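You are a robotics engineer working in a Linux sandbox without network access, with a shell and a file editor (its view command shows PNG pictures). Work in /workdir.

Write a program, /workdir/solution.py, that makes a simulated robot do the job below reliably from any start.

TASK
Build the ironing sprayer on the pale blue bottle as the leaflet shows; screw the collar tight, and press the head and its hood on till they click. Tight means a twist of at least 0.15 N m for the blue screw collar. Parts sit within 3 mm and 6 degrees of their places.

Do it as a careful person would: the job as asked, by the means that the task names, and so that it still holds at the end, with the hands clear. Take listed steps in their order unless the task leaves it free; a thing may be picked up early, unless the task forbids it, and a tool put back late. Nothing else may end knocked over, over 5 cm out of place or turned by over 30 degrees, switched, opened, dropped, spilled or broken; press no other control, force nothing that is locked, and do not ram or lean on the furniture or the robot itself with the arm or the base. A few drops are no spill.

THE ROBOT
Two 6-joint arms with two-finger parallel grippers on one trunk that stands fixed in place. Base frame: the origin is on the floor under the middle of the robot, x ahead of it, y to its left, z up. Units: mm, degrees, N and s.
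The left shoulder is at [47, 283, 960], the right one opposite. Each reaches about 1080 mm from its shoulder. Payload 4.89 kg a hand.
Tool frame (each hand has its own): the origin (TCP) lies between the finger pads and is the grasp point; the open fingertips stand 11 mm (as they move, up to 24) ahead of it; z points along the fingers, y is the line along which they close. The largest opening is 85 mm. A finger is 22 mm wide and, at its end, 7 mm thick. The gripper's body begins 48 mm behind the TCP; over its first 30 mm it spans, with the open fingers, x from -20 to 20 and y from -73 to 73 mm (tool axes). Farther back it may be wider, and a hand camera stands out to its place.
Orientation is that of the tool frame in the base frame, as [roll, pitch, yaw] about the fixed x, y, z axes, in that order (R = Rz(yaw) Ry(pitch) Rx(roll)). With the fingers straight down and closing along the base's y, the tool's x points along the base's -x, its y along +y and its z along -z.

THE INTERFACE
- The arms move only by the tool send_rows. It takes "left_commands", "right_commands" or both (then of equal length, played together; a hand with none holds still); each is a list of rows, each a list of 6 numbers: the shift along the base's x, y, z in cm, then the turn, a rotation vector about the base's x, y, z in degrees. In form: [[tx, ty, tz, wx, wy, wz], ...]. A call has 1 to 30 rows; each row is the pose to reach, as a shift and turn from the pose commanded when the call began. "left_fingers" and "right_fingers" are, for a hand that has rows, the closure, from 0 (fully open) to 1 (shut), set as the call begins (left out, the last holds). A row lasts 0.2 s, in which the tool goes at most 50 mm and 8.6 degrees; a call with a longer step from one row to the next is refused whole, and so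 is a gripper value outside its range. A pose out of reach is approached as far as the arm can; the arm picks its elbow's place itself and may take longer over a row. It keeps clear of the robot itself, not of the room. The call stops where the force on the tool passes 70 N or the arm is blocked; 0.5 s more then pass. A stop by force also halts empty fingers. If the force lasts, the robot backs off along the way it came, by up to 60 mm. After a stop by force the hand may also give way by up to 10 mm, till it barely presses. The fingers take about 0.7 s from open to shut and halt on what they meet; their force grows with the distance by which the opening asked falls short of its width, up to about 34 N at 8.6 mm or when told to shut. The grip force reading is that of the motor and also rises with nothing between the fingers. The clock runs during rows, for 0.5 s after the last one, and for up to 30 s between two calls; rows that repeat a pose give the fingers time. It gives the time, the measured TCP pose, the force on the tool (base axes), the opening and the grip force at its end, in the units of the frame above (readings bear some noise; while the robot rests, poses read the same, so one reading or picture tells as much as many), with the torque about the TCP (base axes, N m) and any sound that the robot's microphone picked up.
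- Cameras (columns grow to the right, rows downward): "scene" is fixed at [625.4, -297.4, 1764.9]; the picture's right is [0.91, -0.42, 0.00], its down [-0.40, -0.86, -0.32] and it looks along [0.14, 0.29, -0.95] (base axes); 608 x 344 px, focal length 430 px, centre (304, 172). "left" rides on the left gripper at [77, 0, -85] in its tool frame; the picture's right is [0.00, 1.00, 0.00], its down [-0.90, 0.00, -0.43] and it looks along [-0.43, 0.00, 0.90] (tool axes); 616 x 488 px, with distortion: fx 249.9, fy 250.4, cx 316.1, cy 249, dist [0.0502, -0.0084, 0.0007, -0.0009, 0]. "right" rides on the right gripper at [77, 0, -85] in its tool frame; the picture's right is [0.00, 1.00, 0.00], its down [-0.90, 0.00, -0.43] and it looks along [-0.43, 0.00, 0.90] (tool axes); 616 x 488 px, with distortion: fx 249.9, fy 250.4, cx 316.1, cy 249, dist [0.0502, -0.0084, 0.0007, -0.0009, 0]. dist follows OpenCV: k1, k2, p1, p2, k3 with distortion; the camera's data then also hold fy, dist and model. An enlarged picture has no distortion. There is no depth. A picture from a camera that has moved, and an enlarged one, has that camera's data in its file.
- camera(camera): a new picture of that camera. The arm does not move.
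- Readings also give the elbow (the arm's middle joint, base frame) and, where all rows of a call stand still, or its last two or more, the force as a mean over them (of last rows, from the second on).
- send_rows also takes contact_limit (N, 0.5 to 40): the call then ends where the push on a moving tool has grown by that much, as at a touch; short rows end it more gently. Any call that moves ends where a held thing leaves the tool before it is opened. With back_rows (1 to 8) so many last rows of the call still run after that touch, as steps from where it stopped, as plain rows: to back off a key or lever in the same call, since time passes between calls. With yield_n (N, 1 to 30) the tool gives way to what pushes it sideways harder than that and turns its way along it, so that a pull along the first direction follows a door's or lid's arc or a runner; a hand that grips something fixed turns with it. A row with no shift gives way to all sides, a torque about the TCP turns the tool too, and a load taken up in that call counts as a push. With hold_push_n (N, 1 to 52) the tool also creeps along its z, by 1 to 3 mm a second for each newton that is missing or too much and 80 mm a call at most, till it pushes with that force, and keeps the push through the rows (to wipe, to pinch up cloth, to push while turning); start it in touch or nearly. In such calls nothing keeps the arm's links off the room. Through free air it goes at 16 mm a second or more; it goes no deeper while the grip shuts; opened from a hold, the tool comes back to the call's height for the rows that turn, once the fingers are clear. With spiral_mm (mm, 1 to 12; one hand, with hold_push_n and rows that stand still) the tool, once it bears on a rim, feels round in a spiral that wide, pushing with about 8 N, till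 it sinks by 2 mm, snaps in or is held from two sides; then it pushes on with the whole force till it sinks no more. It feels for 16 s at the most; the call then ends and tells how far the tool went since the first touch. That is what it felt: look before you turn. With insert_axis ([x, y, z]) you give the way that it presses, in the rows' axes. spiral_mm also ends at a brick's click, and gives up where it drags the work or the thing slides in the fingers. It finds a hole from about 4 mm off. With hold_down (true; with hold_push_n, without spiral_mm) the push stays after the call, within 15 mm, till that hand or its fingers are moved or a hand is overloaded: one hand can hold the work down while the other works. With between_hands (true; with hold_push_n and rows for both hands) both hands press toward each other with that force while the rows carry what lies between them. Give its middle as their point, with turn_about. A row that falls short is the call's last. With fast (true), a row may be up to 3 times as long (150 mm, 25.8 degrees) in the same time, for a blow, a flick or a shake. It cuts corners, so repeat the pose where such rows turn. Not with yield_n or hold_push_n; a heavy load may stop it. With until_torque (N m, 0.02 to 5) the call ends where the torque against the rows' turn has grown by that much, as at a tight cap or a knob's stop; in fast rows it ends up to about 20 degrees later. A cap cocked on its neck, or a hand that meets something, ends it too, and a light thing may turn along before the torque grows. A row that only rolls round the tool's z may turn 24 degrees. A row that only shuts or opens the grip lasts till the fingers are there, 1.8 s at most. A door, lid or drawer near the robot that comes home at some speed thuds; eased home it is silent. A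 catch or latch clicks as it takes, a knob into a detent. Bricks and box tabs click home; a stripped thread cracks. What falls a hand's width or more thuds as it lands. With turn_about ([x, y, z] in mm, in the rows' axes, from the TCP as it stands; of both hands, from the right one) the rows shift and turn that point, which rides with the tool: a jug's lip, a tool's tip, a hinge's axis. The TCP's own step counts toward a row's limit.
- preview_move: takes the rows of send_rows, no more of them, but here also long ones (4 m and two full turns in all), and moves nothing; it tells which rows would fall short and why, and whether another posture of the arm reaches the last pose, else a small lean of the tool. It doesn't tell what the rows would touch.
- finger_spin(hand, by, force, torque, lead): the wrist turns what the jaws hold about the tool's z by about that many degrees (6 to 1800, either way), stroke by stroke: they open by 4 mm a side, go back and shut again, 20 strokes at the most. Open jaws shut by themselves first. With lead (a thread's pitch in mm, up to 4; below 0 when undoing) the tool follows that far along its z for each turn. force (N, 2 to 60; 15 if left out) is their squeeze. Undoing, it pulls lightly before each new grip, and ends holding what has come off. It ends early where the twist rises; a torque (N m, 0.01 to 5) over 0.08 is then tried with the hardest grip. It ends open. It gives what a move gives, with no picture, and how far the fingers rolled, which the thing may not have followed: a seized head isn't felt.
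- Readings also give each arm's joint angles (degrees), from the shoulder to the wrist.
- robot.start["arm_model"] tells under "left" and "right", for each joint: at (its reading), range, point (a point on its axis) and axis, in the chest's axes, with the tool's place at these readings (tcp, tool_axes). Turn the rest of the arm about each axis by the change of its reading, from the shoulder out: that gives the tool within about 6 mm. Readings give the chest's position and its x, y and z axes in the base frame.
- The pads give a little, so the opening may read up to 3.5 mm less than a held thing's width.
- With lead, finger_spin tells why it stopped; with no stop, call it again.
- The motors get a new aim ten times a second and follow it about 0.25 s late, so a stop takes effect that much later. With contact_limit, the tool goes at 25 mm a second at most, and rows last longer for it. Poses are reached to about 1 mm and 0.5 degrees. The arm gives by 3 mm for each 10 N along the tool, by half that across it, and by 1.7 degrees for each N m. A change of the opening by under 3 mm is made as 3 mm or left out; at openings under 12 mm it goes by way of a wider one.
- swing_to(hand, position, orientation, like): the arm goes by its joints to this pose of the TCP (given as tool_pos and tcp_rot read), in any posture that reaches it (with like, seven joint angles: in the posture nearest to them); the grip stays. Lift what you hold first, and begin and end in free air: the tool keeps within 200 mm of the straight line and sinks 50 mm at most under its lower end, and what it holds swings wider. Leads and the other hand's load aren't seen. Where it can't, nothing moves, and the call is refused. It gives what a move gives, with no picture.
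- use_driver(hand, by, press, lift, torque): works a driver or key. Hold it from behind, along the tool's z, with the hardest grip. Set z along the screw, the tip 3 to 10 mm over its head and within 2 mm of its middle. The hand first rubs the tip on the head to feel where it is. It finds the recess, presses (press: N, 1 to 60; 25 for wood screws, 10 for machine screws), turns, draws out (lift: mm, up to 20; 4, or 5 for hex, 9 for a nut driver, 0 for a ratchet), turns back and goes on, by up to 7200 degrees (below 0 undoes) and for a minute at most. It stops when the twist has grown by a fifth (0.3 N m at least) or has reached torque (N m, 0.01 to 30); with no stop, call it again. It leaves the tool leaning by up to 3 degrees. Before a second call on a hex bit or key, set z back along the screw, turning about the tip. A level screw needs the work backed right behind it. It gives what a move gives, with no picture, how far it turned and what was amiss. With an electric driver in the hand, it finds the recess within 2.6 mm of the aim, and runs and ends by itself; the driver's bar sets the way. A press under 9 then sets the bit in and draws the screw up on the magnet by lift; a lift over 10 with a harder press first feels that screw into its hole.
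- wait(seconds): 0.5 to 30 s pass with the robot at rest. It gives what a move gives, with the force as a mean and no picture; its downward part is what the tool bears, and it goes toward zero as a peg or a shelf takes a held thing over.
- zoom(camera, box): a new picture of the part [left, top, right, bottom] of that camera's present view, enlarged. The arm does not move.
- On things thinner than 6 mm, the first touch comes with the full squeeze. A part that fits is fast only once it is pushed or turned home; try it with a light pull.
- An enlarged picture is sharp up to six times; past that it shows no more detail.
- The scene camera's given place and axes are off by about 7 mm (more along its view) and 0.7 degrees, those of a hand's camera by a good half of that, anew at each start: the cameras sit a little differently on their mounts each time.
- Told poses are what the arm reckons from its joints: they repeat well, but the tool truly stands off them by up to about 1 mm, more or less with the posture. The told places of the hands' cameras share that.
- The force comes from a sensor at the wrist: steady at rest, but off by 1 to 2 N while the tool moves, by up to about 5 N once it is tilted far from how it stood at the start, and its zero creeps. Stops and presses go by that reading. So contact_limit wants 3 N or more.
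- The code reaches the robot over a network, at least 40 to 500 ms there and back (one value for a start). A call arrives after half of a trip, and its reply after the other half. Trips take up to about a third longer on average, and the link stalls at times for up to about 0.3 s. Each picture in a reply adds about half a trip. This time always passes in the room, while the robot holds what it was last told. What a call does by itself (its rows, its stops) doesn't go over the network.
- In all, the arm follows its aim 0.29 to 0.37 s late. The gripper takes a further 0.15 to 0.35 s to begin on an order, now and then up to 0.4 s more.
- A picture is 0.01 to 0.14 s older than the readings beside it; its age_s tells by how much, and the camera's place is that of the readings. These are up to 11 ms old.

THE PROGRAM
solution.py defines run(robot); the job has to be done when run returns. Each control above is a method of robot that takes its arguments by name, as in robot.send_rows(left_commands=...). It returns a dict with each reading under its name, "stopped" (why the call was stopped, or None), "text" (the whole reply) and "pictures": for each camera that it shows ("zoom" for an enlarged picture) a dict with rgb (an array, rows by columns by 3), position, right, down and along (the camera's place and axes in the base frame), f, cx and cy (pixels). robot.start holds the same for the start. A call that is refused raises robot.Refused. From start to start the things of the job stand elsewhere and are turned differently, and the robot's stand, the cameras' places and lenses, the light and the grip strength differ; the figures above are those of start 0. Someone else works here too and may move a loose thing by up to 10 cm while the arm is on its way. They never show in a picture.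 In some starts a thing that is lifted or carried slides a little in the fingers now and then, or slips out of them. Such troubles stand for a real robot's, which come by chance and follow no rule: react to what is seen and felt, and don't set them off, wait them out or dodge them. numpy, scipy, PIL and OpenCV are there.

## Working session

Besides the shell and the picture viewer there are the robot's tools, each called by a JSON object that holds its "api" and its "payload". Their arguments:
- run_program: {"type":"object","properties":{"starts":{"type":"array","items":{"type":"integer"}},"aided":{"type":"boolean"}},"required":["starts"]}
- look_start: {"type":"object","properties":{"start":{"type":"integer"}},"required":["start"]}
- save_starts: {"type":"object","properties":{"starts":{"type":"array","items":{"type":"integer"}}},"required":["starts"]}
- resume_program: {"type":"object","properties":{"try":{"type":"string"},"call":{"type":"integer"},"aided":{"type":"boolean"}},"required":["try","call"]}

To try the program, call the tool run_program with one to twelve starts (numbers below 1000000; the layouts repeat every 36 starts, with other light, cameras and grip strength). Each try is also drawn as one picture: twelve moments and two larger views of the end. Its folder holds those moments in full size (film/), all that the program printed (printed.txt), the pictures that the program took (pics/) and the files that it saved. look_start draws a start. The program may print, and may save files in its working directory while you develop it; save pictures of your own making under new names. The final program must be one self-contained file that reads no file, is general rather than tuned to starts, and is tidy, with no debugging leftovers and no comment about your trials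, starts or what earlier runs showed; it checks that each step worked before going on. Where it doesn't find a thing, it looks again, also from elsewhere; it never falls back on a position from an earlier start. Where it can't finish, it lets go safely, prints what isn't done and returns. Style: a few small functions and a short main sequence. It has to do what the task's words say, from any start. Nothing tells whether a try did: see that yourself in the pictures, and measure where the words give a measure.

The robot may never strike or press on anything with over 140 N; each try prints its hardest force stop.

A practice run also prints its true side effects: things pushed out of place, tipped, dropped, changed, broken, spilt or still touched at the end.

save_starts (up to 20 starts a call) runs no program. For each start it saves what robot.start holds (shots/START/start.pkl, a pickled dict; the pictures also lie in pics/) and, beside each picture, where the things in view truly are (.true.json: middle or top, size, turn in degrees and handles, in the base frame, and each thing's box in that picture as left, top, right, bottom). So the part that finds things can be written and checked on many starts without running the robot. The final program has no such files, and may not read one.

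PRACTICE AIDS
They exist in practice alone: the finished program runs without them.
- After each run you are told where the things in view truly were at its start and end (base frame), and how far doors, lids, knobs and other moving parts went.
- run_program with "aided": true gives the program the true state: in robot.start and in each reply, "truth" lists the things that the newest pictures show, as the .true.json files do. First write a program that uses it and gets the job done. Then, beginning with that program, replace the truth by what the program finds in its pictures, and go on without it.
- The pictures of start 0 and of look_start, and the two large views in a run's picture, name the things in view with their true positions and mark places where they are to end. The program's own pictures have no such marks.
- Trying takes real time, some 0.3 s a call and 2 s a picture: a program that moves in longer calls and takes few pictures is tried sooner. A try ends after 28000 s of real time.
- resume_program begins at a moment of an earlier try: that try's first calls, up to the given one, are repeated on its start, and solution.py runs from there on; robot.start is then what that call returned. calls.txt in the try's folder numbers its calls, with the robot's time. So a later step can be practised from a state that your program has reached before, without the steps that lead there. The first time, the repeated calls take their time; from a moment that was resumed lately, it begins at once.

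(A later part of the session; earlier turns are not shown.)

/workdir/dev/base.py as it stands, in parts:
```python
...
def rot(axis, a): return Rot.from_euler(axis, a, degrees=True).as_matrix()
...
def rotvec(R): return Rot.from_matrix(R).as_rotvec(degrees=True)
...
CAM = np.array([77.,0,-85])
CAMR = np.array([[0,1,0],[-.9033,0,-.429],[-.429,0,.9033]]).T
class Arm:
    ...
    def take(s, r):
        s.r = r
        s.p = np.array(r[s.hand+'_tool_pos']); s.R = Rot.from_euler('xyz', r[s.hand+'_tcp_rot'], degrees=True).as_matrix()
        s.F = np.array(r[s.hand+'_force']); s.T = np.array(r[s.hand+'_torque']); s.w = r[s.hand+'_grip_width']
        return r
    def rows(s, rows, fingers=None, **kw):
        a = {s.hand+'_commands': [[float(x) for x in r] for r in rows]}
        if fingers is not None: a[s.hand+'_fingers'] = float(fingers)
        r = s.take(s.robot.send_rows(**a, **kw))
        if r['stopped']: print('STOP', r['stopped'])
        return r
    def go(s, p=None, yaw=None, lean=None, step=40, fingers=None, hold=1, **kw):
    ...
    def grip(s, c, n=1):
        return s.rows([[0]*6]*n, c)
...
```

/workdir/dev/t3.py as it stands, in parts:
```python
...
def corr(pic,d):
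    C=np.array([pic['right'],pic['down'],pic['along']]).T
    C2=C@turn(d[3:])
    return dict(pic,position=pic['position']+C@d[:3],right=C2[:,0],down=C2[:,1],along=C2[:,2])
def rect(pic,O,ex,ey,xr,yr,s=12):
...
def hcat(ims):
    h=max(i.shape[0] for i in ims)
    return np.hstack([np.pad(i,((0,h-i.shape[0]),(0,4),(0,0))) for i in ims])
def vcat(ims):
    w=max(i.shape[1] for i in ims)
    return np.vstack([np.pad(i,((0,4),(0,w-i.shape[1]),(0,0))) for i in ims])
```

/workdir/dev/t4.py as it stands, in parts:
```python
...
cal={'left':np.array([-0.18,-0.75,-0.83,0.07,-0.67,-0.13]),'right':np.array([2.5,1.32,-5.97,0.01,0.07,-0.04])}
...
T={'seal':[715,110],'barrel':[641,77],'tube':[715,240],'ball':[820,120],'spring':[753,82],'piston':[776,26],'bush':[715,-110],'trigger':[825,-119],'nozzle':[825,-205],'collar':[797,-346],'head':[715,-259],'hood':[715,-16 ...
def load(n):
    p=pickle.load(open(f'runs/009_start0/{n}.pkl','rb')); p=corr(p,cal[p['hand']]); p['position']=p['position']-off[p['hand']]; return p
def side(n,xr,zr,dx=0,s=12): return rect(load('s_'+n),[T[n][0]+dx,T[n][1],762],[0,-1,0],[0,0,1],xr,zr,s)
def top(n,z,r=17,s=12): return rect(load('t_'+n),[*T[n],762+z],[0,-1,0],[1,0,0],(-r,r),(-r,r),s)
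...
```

View /workdir/pics/m1.png

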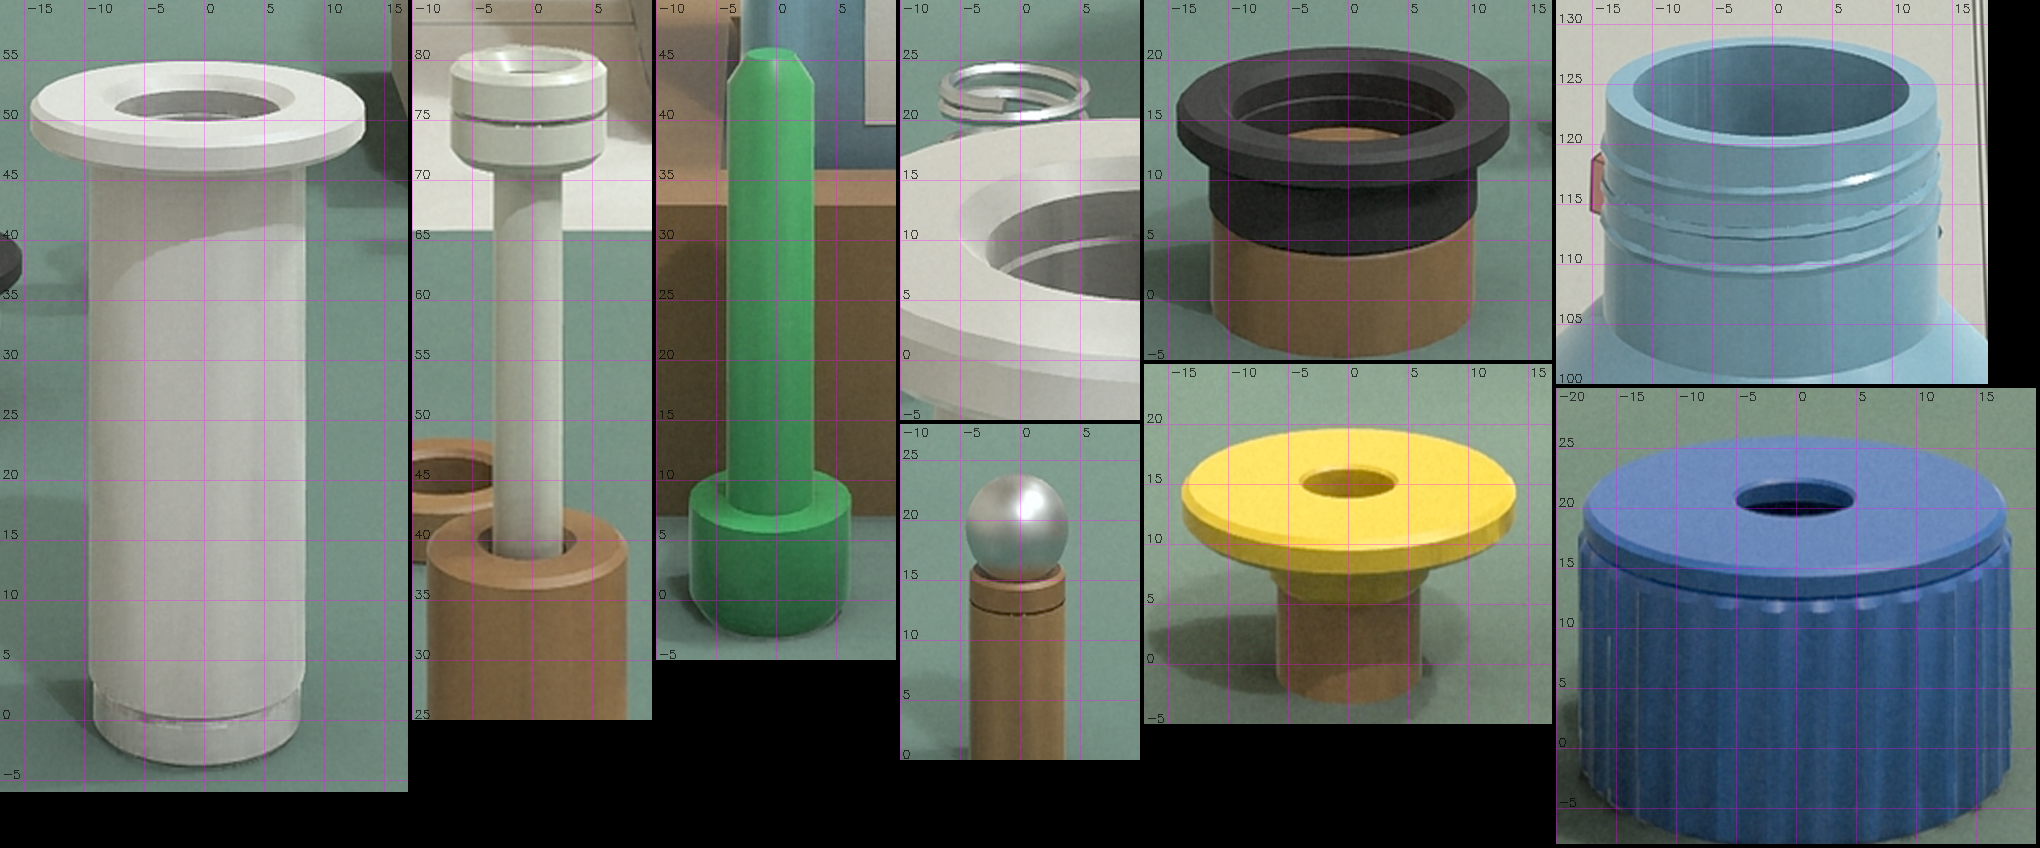

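View /workdir/pics/m2.png

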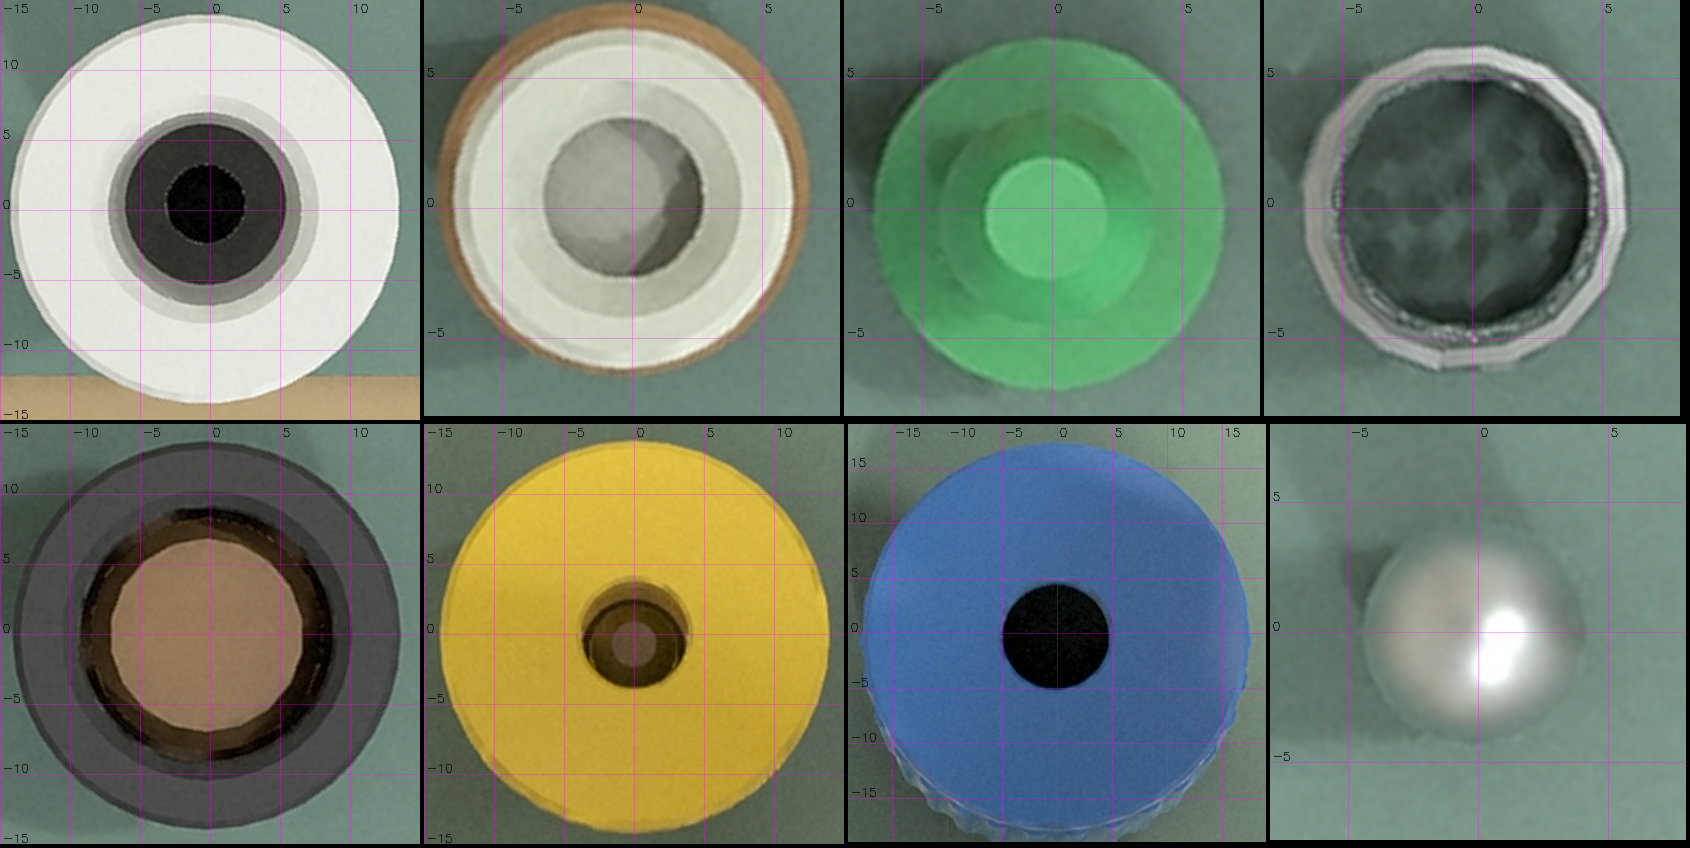

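```bash
cd /workdir; cat > dev/t5.py <<'E'
exec(open('dev/t4.py').read().split("if __name__")[0])
e=rot('z',-37)
hs=rect(load('s_hood'),np.array([*T['hood'],762])-12.5*e[:,1],e[:,0],[0,0,1],(-23,23),(-3,32))
ht=rect(load('t_hood'),np.array([*T['hood'],762+21]),e[:,0],e[:,1],(-23,23),(-16,16))
Image.fromarray(hcat([side('trigger',(-14,30),(12,80),-8),vcat([side('head',(-34,34),(8,46),-9),rect(load('t_head'),[*T['head'],803],[0,-1,0],[1,0,0],(-34,34),(-12,12))]),vcat([side('nozzle',(-13,13),(8,36),-8),top('nozzle',30,13)]),vcat([hs,ht])])).save('pics/m1.png')
ims=[np.rot90(load(n)['rgb'],2) for n in ['f_trigger','f_nozzle','f_head','f_hood','b_nozzle','b_hood']]
ims=[(255*(i/255.)**.7).astype('u1') for i in ims]
Image.fromarray(hcat([vcat([hcat([i[:,100:520] for i in ims[:3]]),hcat([i[:,100:520] for i in ims[3:]])]),vcat([side('bottle',(-48,48),(-15,130),-29,4.5),rect(load('t_trigger'),[*T['trigger'],834],[0,-1,0],[1,0,0],(-14,30),(-13,13))])])).save('pics/m2.png')
E
python3 dev/t5.py
```

```text
(no output)
```

View /workdir/pics/m1.png

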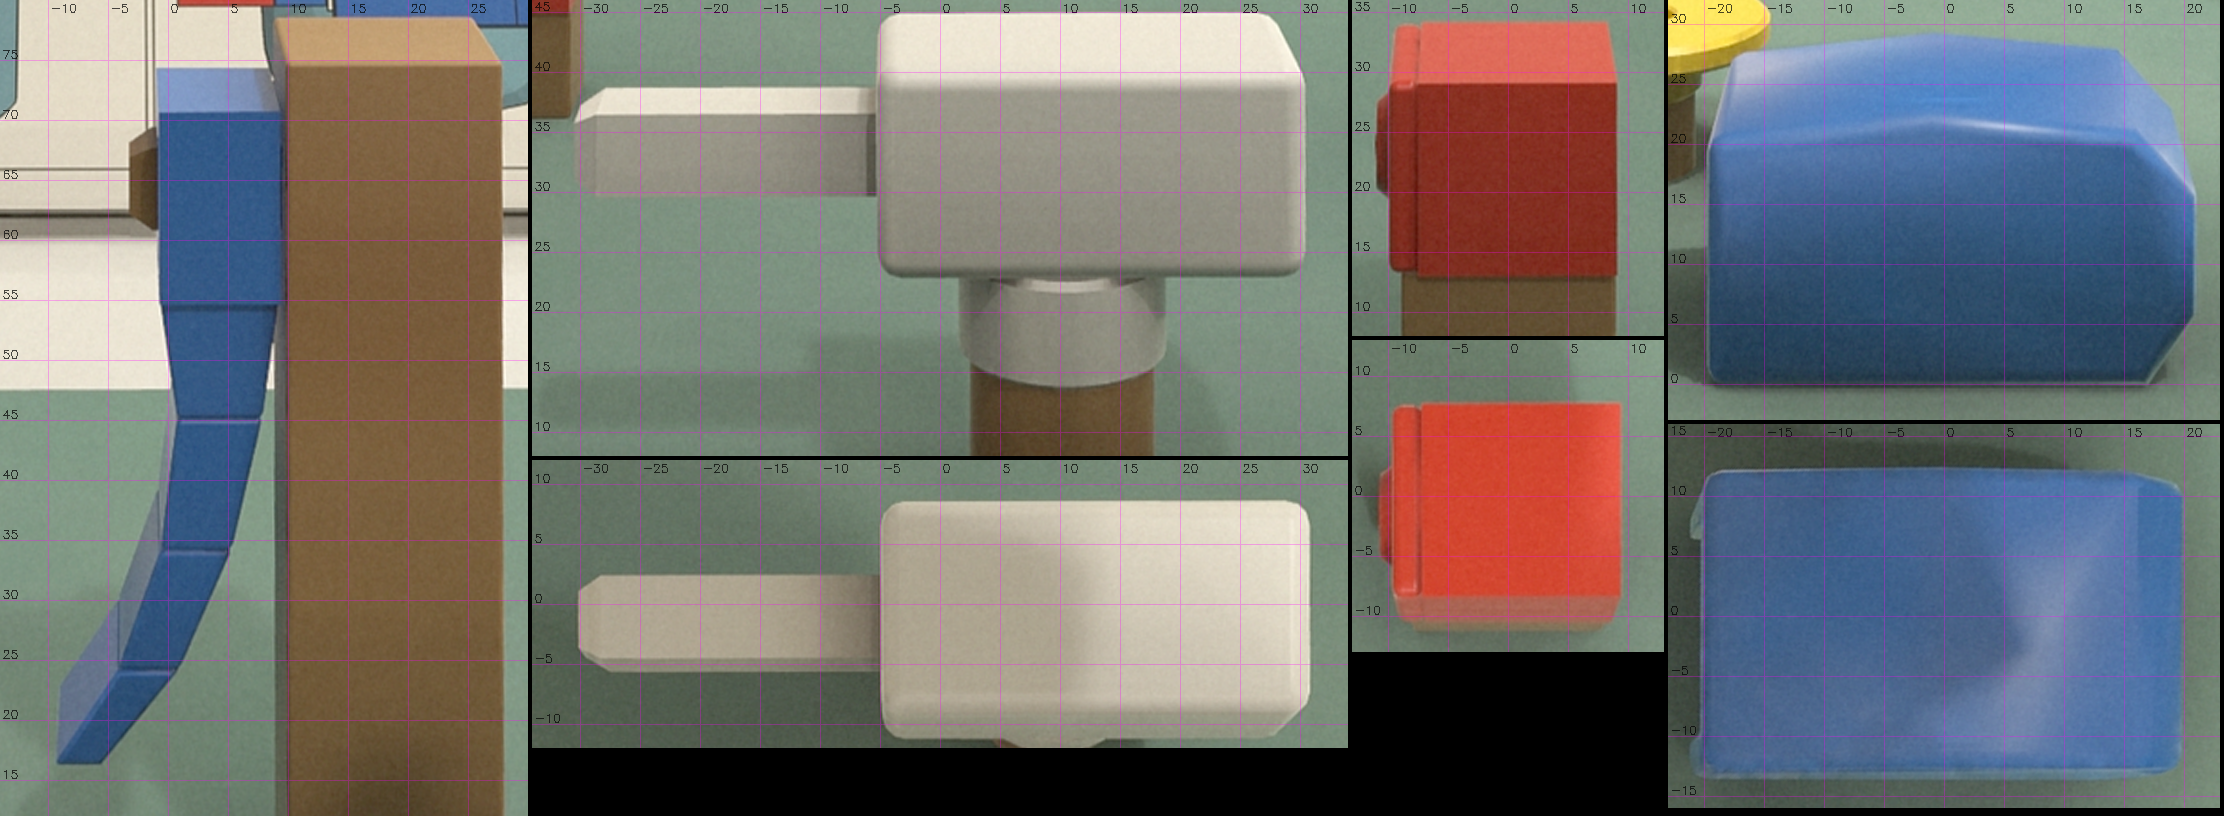

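View /workdir/pics/m2.png

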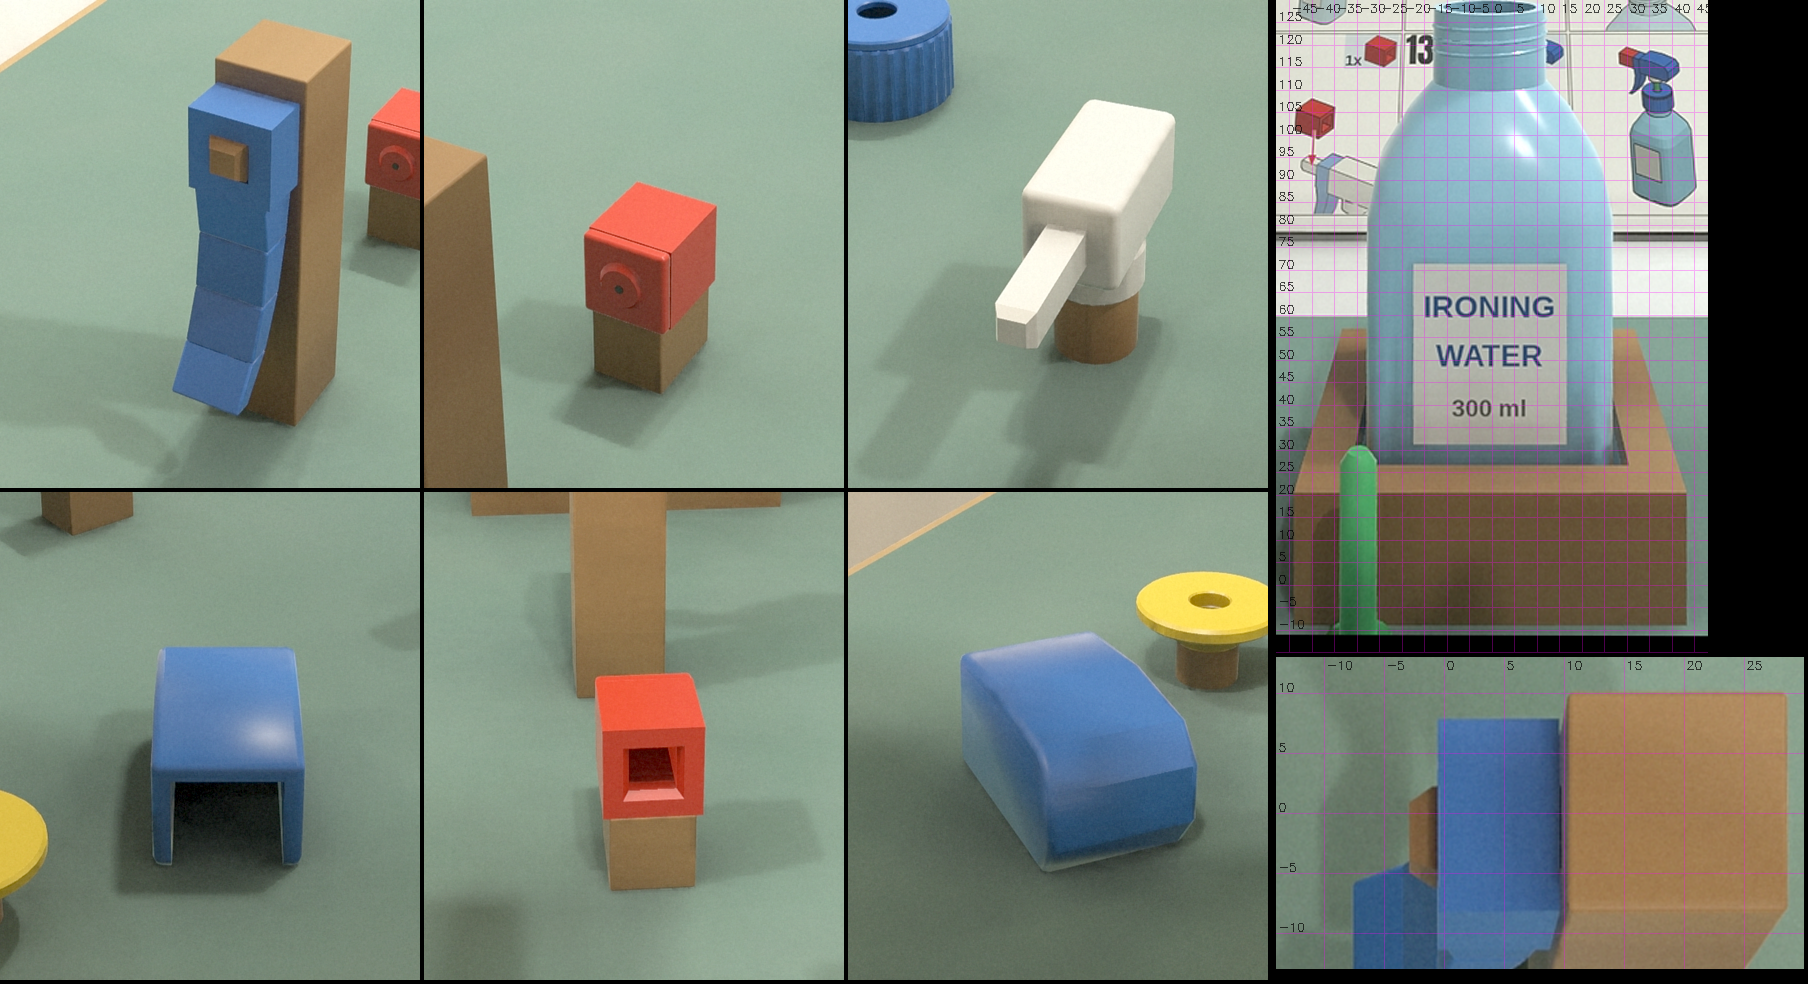

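```bash
cd /workdir; cat > dev/t6.py <<'E'
exec(open('dev/t4.py').read().split("if __name__")[0])
p=corr(pickle.load(open('runs/007_start0/side_shut.pkl','rb')),cal['right']); q=pickle.load(open('runs/007_start0/f_1.pkl','rb'))
P,R=q['tool']
im=rect(p,P,R[:,0]*5,R[:,2]*5,(-22,26),(-42,8),16)
Image.fromarray(im).save('pics/m1.png')
E
python3 dev/t6.py
cat dev/base.py > solution.py; cat >> solution.py <<'E'
def run(robot):
    l=Arm(robot,'left')
    l.grip(.85)
    for lean in (0,20,35):
        l.go([720,0,900],yaw=140,lean=lean)
        l.go([720,-10,798],hold=3); F0=l.F
        l.go([720,-10,775],step=1,contact_limit=4)
        l.take(robot.wait(seconds=.6))
        R=l.R
        print(lean,l.p,l.F-F0,'sharp corner',(l.p+R@[-11,0,24.5])[2],'round',(l.p+R@[-6,0,19.5])[2]-5)
        for k in range(3):
            l.rows([[0,0,.07,0,0,0]]*3); print('   ',l.p,l.F-F0)
        l.go([720,0,900])
E
```

```text
(no output)
```

{"api": "run_program", "payload": {"starts": [27]}}

```text
start 27: the program ran to its end; ended at 497 s after 360 calls; force stops 0; side effects: none; picture: runs/010_start27/film.png
truly, at the start (base frame, mm): black neck seal middle [665.0, 110.0, 774.0], turned -90.0 degrees; white pump barrel middle [612.0, -86.0, 788.0], turned -168.0 degrees; long dip tube middle [665.0, 240.0, 802.0], turned -90.0 degrees; steel return spring middle [726.0, 63.0, 774.0], turned -43.0 degrees; green pump piston middle [713.0, 152.0, 785.0], turned -81.0 degrees; yellow guide bush middle [665.0, -110.0, 774.0], turned -90.0 degrees; blue trigger middle [775.0, -119.0, 806.0], turned -90.0 degrees; red spray nozzle middle [775.0, -205.0, 784.0], turned -90.0 degrees; blue screw collar middle [711.0, -262.0, 773.0], turned 1.0 degrees; white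 spray head middle [665.0, -259.0, 789.0], turned -90.0 degrees; blue head hood middle [732.0, -380.0, 773.0], turned 119.0 degrees
truly, at the end (base frame, mm): black neck seal middle [666.0, 110.0, 774.0], turned -90.0 degrees; white pump barrel middle [613.0, -86.0, 788.0], turned -168.0 degrees; long dip tube middle [666.0, 240.0, 802.0], turned -90.0 degrees; steel return spring middle [727.0, 63.0, 774.0], turned -43.0 degrees; green pump piston middle [714.0, 152.0, 785.0], turned -81.0 degrees; yellow guide bush middle [666.0, -110.0, 774.0], turned -90.0 degrees; blue trigger middle [776.0, -119.0, 806.0], turned -90.0 degrees; red spray nozzle middle [776.0, -205.0, 784.0], turned -90.0 degrees; blue screw collar middle [712.0, -262.0, 773.0], turned 1.0 degrees; white spray head middle [666.0, -259.0, 789.0], turned -90.0 degrees; blue head hood middle [733.0, -380.0, 773.0], turned 119.0 degrees; pale blue sprayer bottle middle [786.0, 0.0, 824.0], turned -89.0 degrees; sprayer work board middle [741.0, 0.0, 794.0], turned -90.0 degrees; sprayer leaflet middle [1110.0, 0.0, 883.0], turned -90.0 degrees
truly, parts that move: top left built-in cupboard drawer slides from 0 (shut) to 353 (open) mm: 0 at the start, 0 to 0 on the way, 0 at the end; left built-in cupboard door turns from 0 (shut) to 108 (open) degrees: 0 at the start, 0 to 0 on the way, 0 at the end
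ol changed by as much as was asked; the commanded pose now lies on the row's line, as far along as the tool got
STOP stopped in row 3 (left hand): the force on the tool changed by as much as was asked; the commanded pose now lies on the row's line, as far along as the tool got
STOP stopped in row 3 (left hand): the force on the tool changed by as much as was asked; the commanded pose now lies on the row's line, as far along as the tool got
STOP stopped in row 5 (left hand): the force on the tool changed by as much as was asked; the commanded pose now lies on the row's line, as far along as the tool got
STOP stopped in row 3 (left hand): the force on the tool changed by as much as was asked; the commanded pose now lies on the row's line, as far along as the tool got
STOP stopped in row 5 (left hand): the force on the tool changed by as much as was asked; the commanded pose now lies on the row's line, as far along as the tool got
STOP stopped in row 4 (left hand): the force on the tool changed by as much as was asked; the commanded pose now lies on the row's line, as far along as the tool got
STOP stopped in row 3 (left hand): the force on the tool changed by as much as was asked; the commanded pose now lies on the row's line, as far along as the tool got
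STOP stopped in row 4 (left hand): the force on the tool changed by as much as was asked; the commanded pose now lies on the row's line, as far along as the tool got
STOP stopped in row 4 (left hand): the force on the tool changed by as much as was asked; the commanded pose now lies on the row's line, as far along as the tool got
STOP stopped in row 4 (left hand): the force on the tool changed by as much as was asked; the commanded pose now lies on the row's line, as far along as the tool got
STOP stopped in row 4 (left hand): the force on the tool changed by as much as was asked; the commanded pose now lies on the row's line, as far along as the tool got
STOP stopped in row 3 (left hand): the force on the tool changed by as much as was asked; the commanded pose now lies on the row's line, as far along as the tool got
STOP stopped in row 4 (left hand): the force on the tool changed by as much as was asked; the commanded pose now lies on the row's line, as far along as the tool got
35 [720.   -9.3 788.3] [  2.7  -5.1 -12.6] sharp corner 761.9127050376712 round 763.8741875384555
    [720.   -9.3 788.3] [  2.6  -5.1 -12.7]
    [720.1  -9.3 788.4] [  1.2  -3.8 -14.6]
    [720.   -9.5 789.4] [  1.3  -3.9 -14.9]
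```

View /workdir/pics/m1.png

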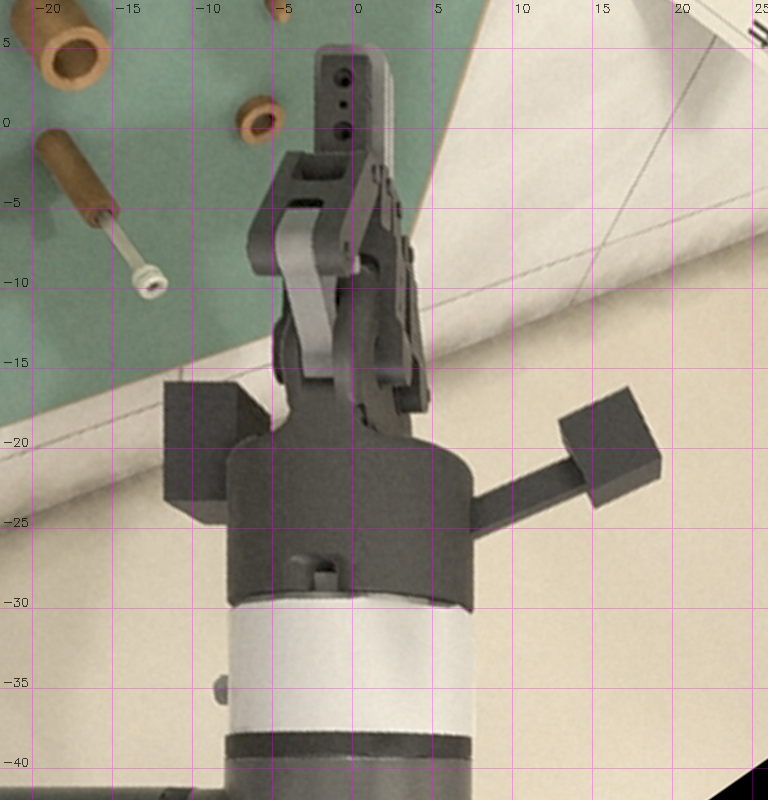

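```bash
cd /workdir; grep -v STOP runs/010_start27/printed.txt; grep -c STOP runs/010_start27/printed.txt
```

```text
0 [720.2  -9.7 786.4] [-0.1  0.  -0.2] sharp corner 761.9192359276493 round 761.9105016703862
    [720.2  -9.7 786.5] [-0.2  0.1 -0.2]
    [720.2  -9.6 787.5] [ 0.3 -0.3 -0.2]
    [720.  -10.  788.3] [ 0.2  0.  -0.5]
20 [720.2 -10.1 788.6] [-0.1  0.   0.2] sharp corner 761.8054289347027 round 763.2295518656285
    [720.2 -10.1 788.6] [ 0.1 -0.1  0.1]
    [720.2 -10.4 789.7] [-0.2  0.2 -0.2]
    [720.4 -10.4 790.8] [-0.2  0.  -0.3]
35 [720.   -9.3 788.3] [  2.7  -5.1 -12.6] sharp corner 761.9127050376712 round 763.8741875384555
    [720.   -9.3 788.3] [  2.6  -5.1 -12.7]
    [720.1  -9.3 788.4] [  1.2  -3.8 -14.6]
    [720.   -9.5 789.4] [  1.3  -3.9 -14.9]
336
```

```bash
cd /workdir; cat > dev/t7.py <<'E'
exec(open('dev/t3.py').read())
import glob
for hand in ['left','right']:
    A=[];b=[];W=[]
    for f in sorted(glob.glob('runs/009_start0/*.pkl')+glob.glob('runs/007_start0/neck*.pkl')):
        p=pickle.load(open(f,'rb'))
        if p['hand']!=hand: continue
        P,R=p['tool']; C=np.array([p['right'],p['down'],p['along']]).T
        W.append(rotvec(R.T@C@CAMR.T))
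        R=C@CAMR.T
        A.append(np.c_[R,np.eye(3)]); b.append(p['position']-P-R@CAM)
    x=np.linalg.lstsq(np.vstack(A),np.concatenate(b),rcond=None)[0]
    print(hand,x,(np.vstack(A)@x-np.concatenate(b)).reshape(-1,3).std(0),np.mean(W,0),np.std(W,0))
for s in range(0,36,3):
    S=pickle.load(open(f'shots/{s}/start.pkl','rb'))
    o=[]
    for h in ['left','right']:
        p=S['pictures'][h]; C=np.array([p['right'],p['down'],p['along']]).T; R=C@CAMR.T
        o+=[p['position']-S[h+'_tool_pos']-R@CAM, np.array(S['arm_model'][h]['tcp'])+[0,0,960]-S[h+'_tool_pos']]
    print(s,*o)
E
python3 dev/t7.py
```

```text
left [-0.31  0.05  0.09 -0.19  0.72 -0.61] [0.14 0.18 0.19] [ 0.01 -0.08 -0.04] [0.03 0.03 0.03]
right [-0.28  0.1   0.28 -0.2   0.25  0.04] [0.19 0.14 0.19] [-0.   -0.07 -0.03] [0.04 0.04 0.03]
0 [-0.    0.73 -0.6 ] [0.  0.1 0. ] [-0.03  0.4  -0.33] [ 0.   0.3 -0.1]
3 [ 1.08  0.19 -0.63] [-0.1 -0.2  0.2] [ 0.32  0.34 -0.18] [0.  0.2 0.1]
6 [ 0.85  0.94 -1.15] [ 0.   0.2 -0.1] [ 0.47  0.45 -0.03] [0.  0.1 0. ]
9 [ 0.53  0.57 -0.88] [ 0.1 -0.2 -0.2] [ 0.32 -0.01 -0.28] [ 0.  -0.1  0. ]
12 [ 1.01 -0.02 -1.  ] [ 0.2 -0.1 -0.1] [ 0.56  0.32 -0.06] [0.1 0.1 0.2]
15 [ 1.04 -0.11 -0.96] [-0.1  0.1 -0.1] [ 0.88  0.16 -0.34] [ 0.2  0.2 -0.1]
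18 [ 0.3  -0.54 -0.82] [-0.1  0.1  0. ] [ 0.45 -0.11 -0.26] [0.2 0.2 0.1]
21 [-0.65  0.37 -0.96] [0.  0.1 0. ] [ 1.21  0.33 -4.19] [-0.2  0.2 -0.3]
24 [-0.24  0.4  -0.64] [0.  0.1 0.1] [ 0.18  0.03 -0.14] [0.2 0.  0. ]
27 [ 0.31  0.4  -0.69] [-0.1  0.  -0.2] [ 0.21  0.48 -0.19] [-0.1  0.1  0. ]
30 [-0.14 -0.95 -0.73] [ 0.1  0.  -0.1] [-0.03 -0.08 -0.24] [0.  0.1 0.1]
33 [-0.36  0.06 -0.45] [0.1 0.1 0.2] [ 0.07  0.03 -0.44] [ 0.2  0.  -0.1]
```

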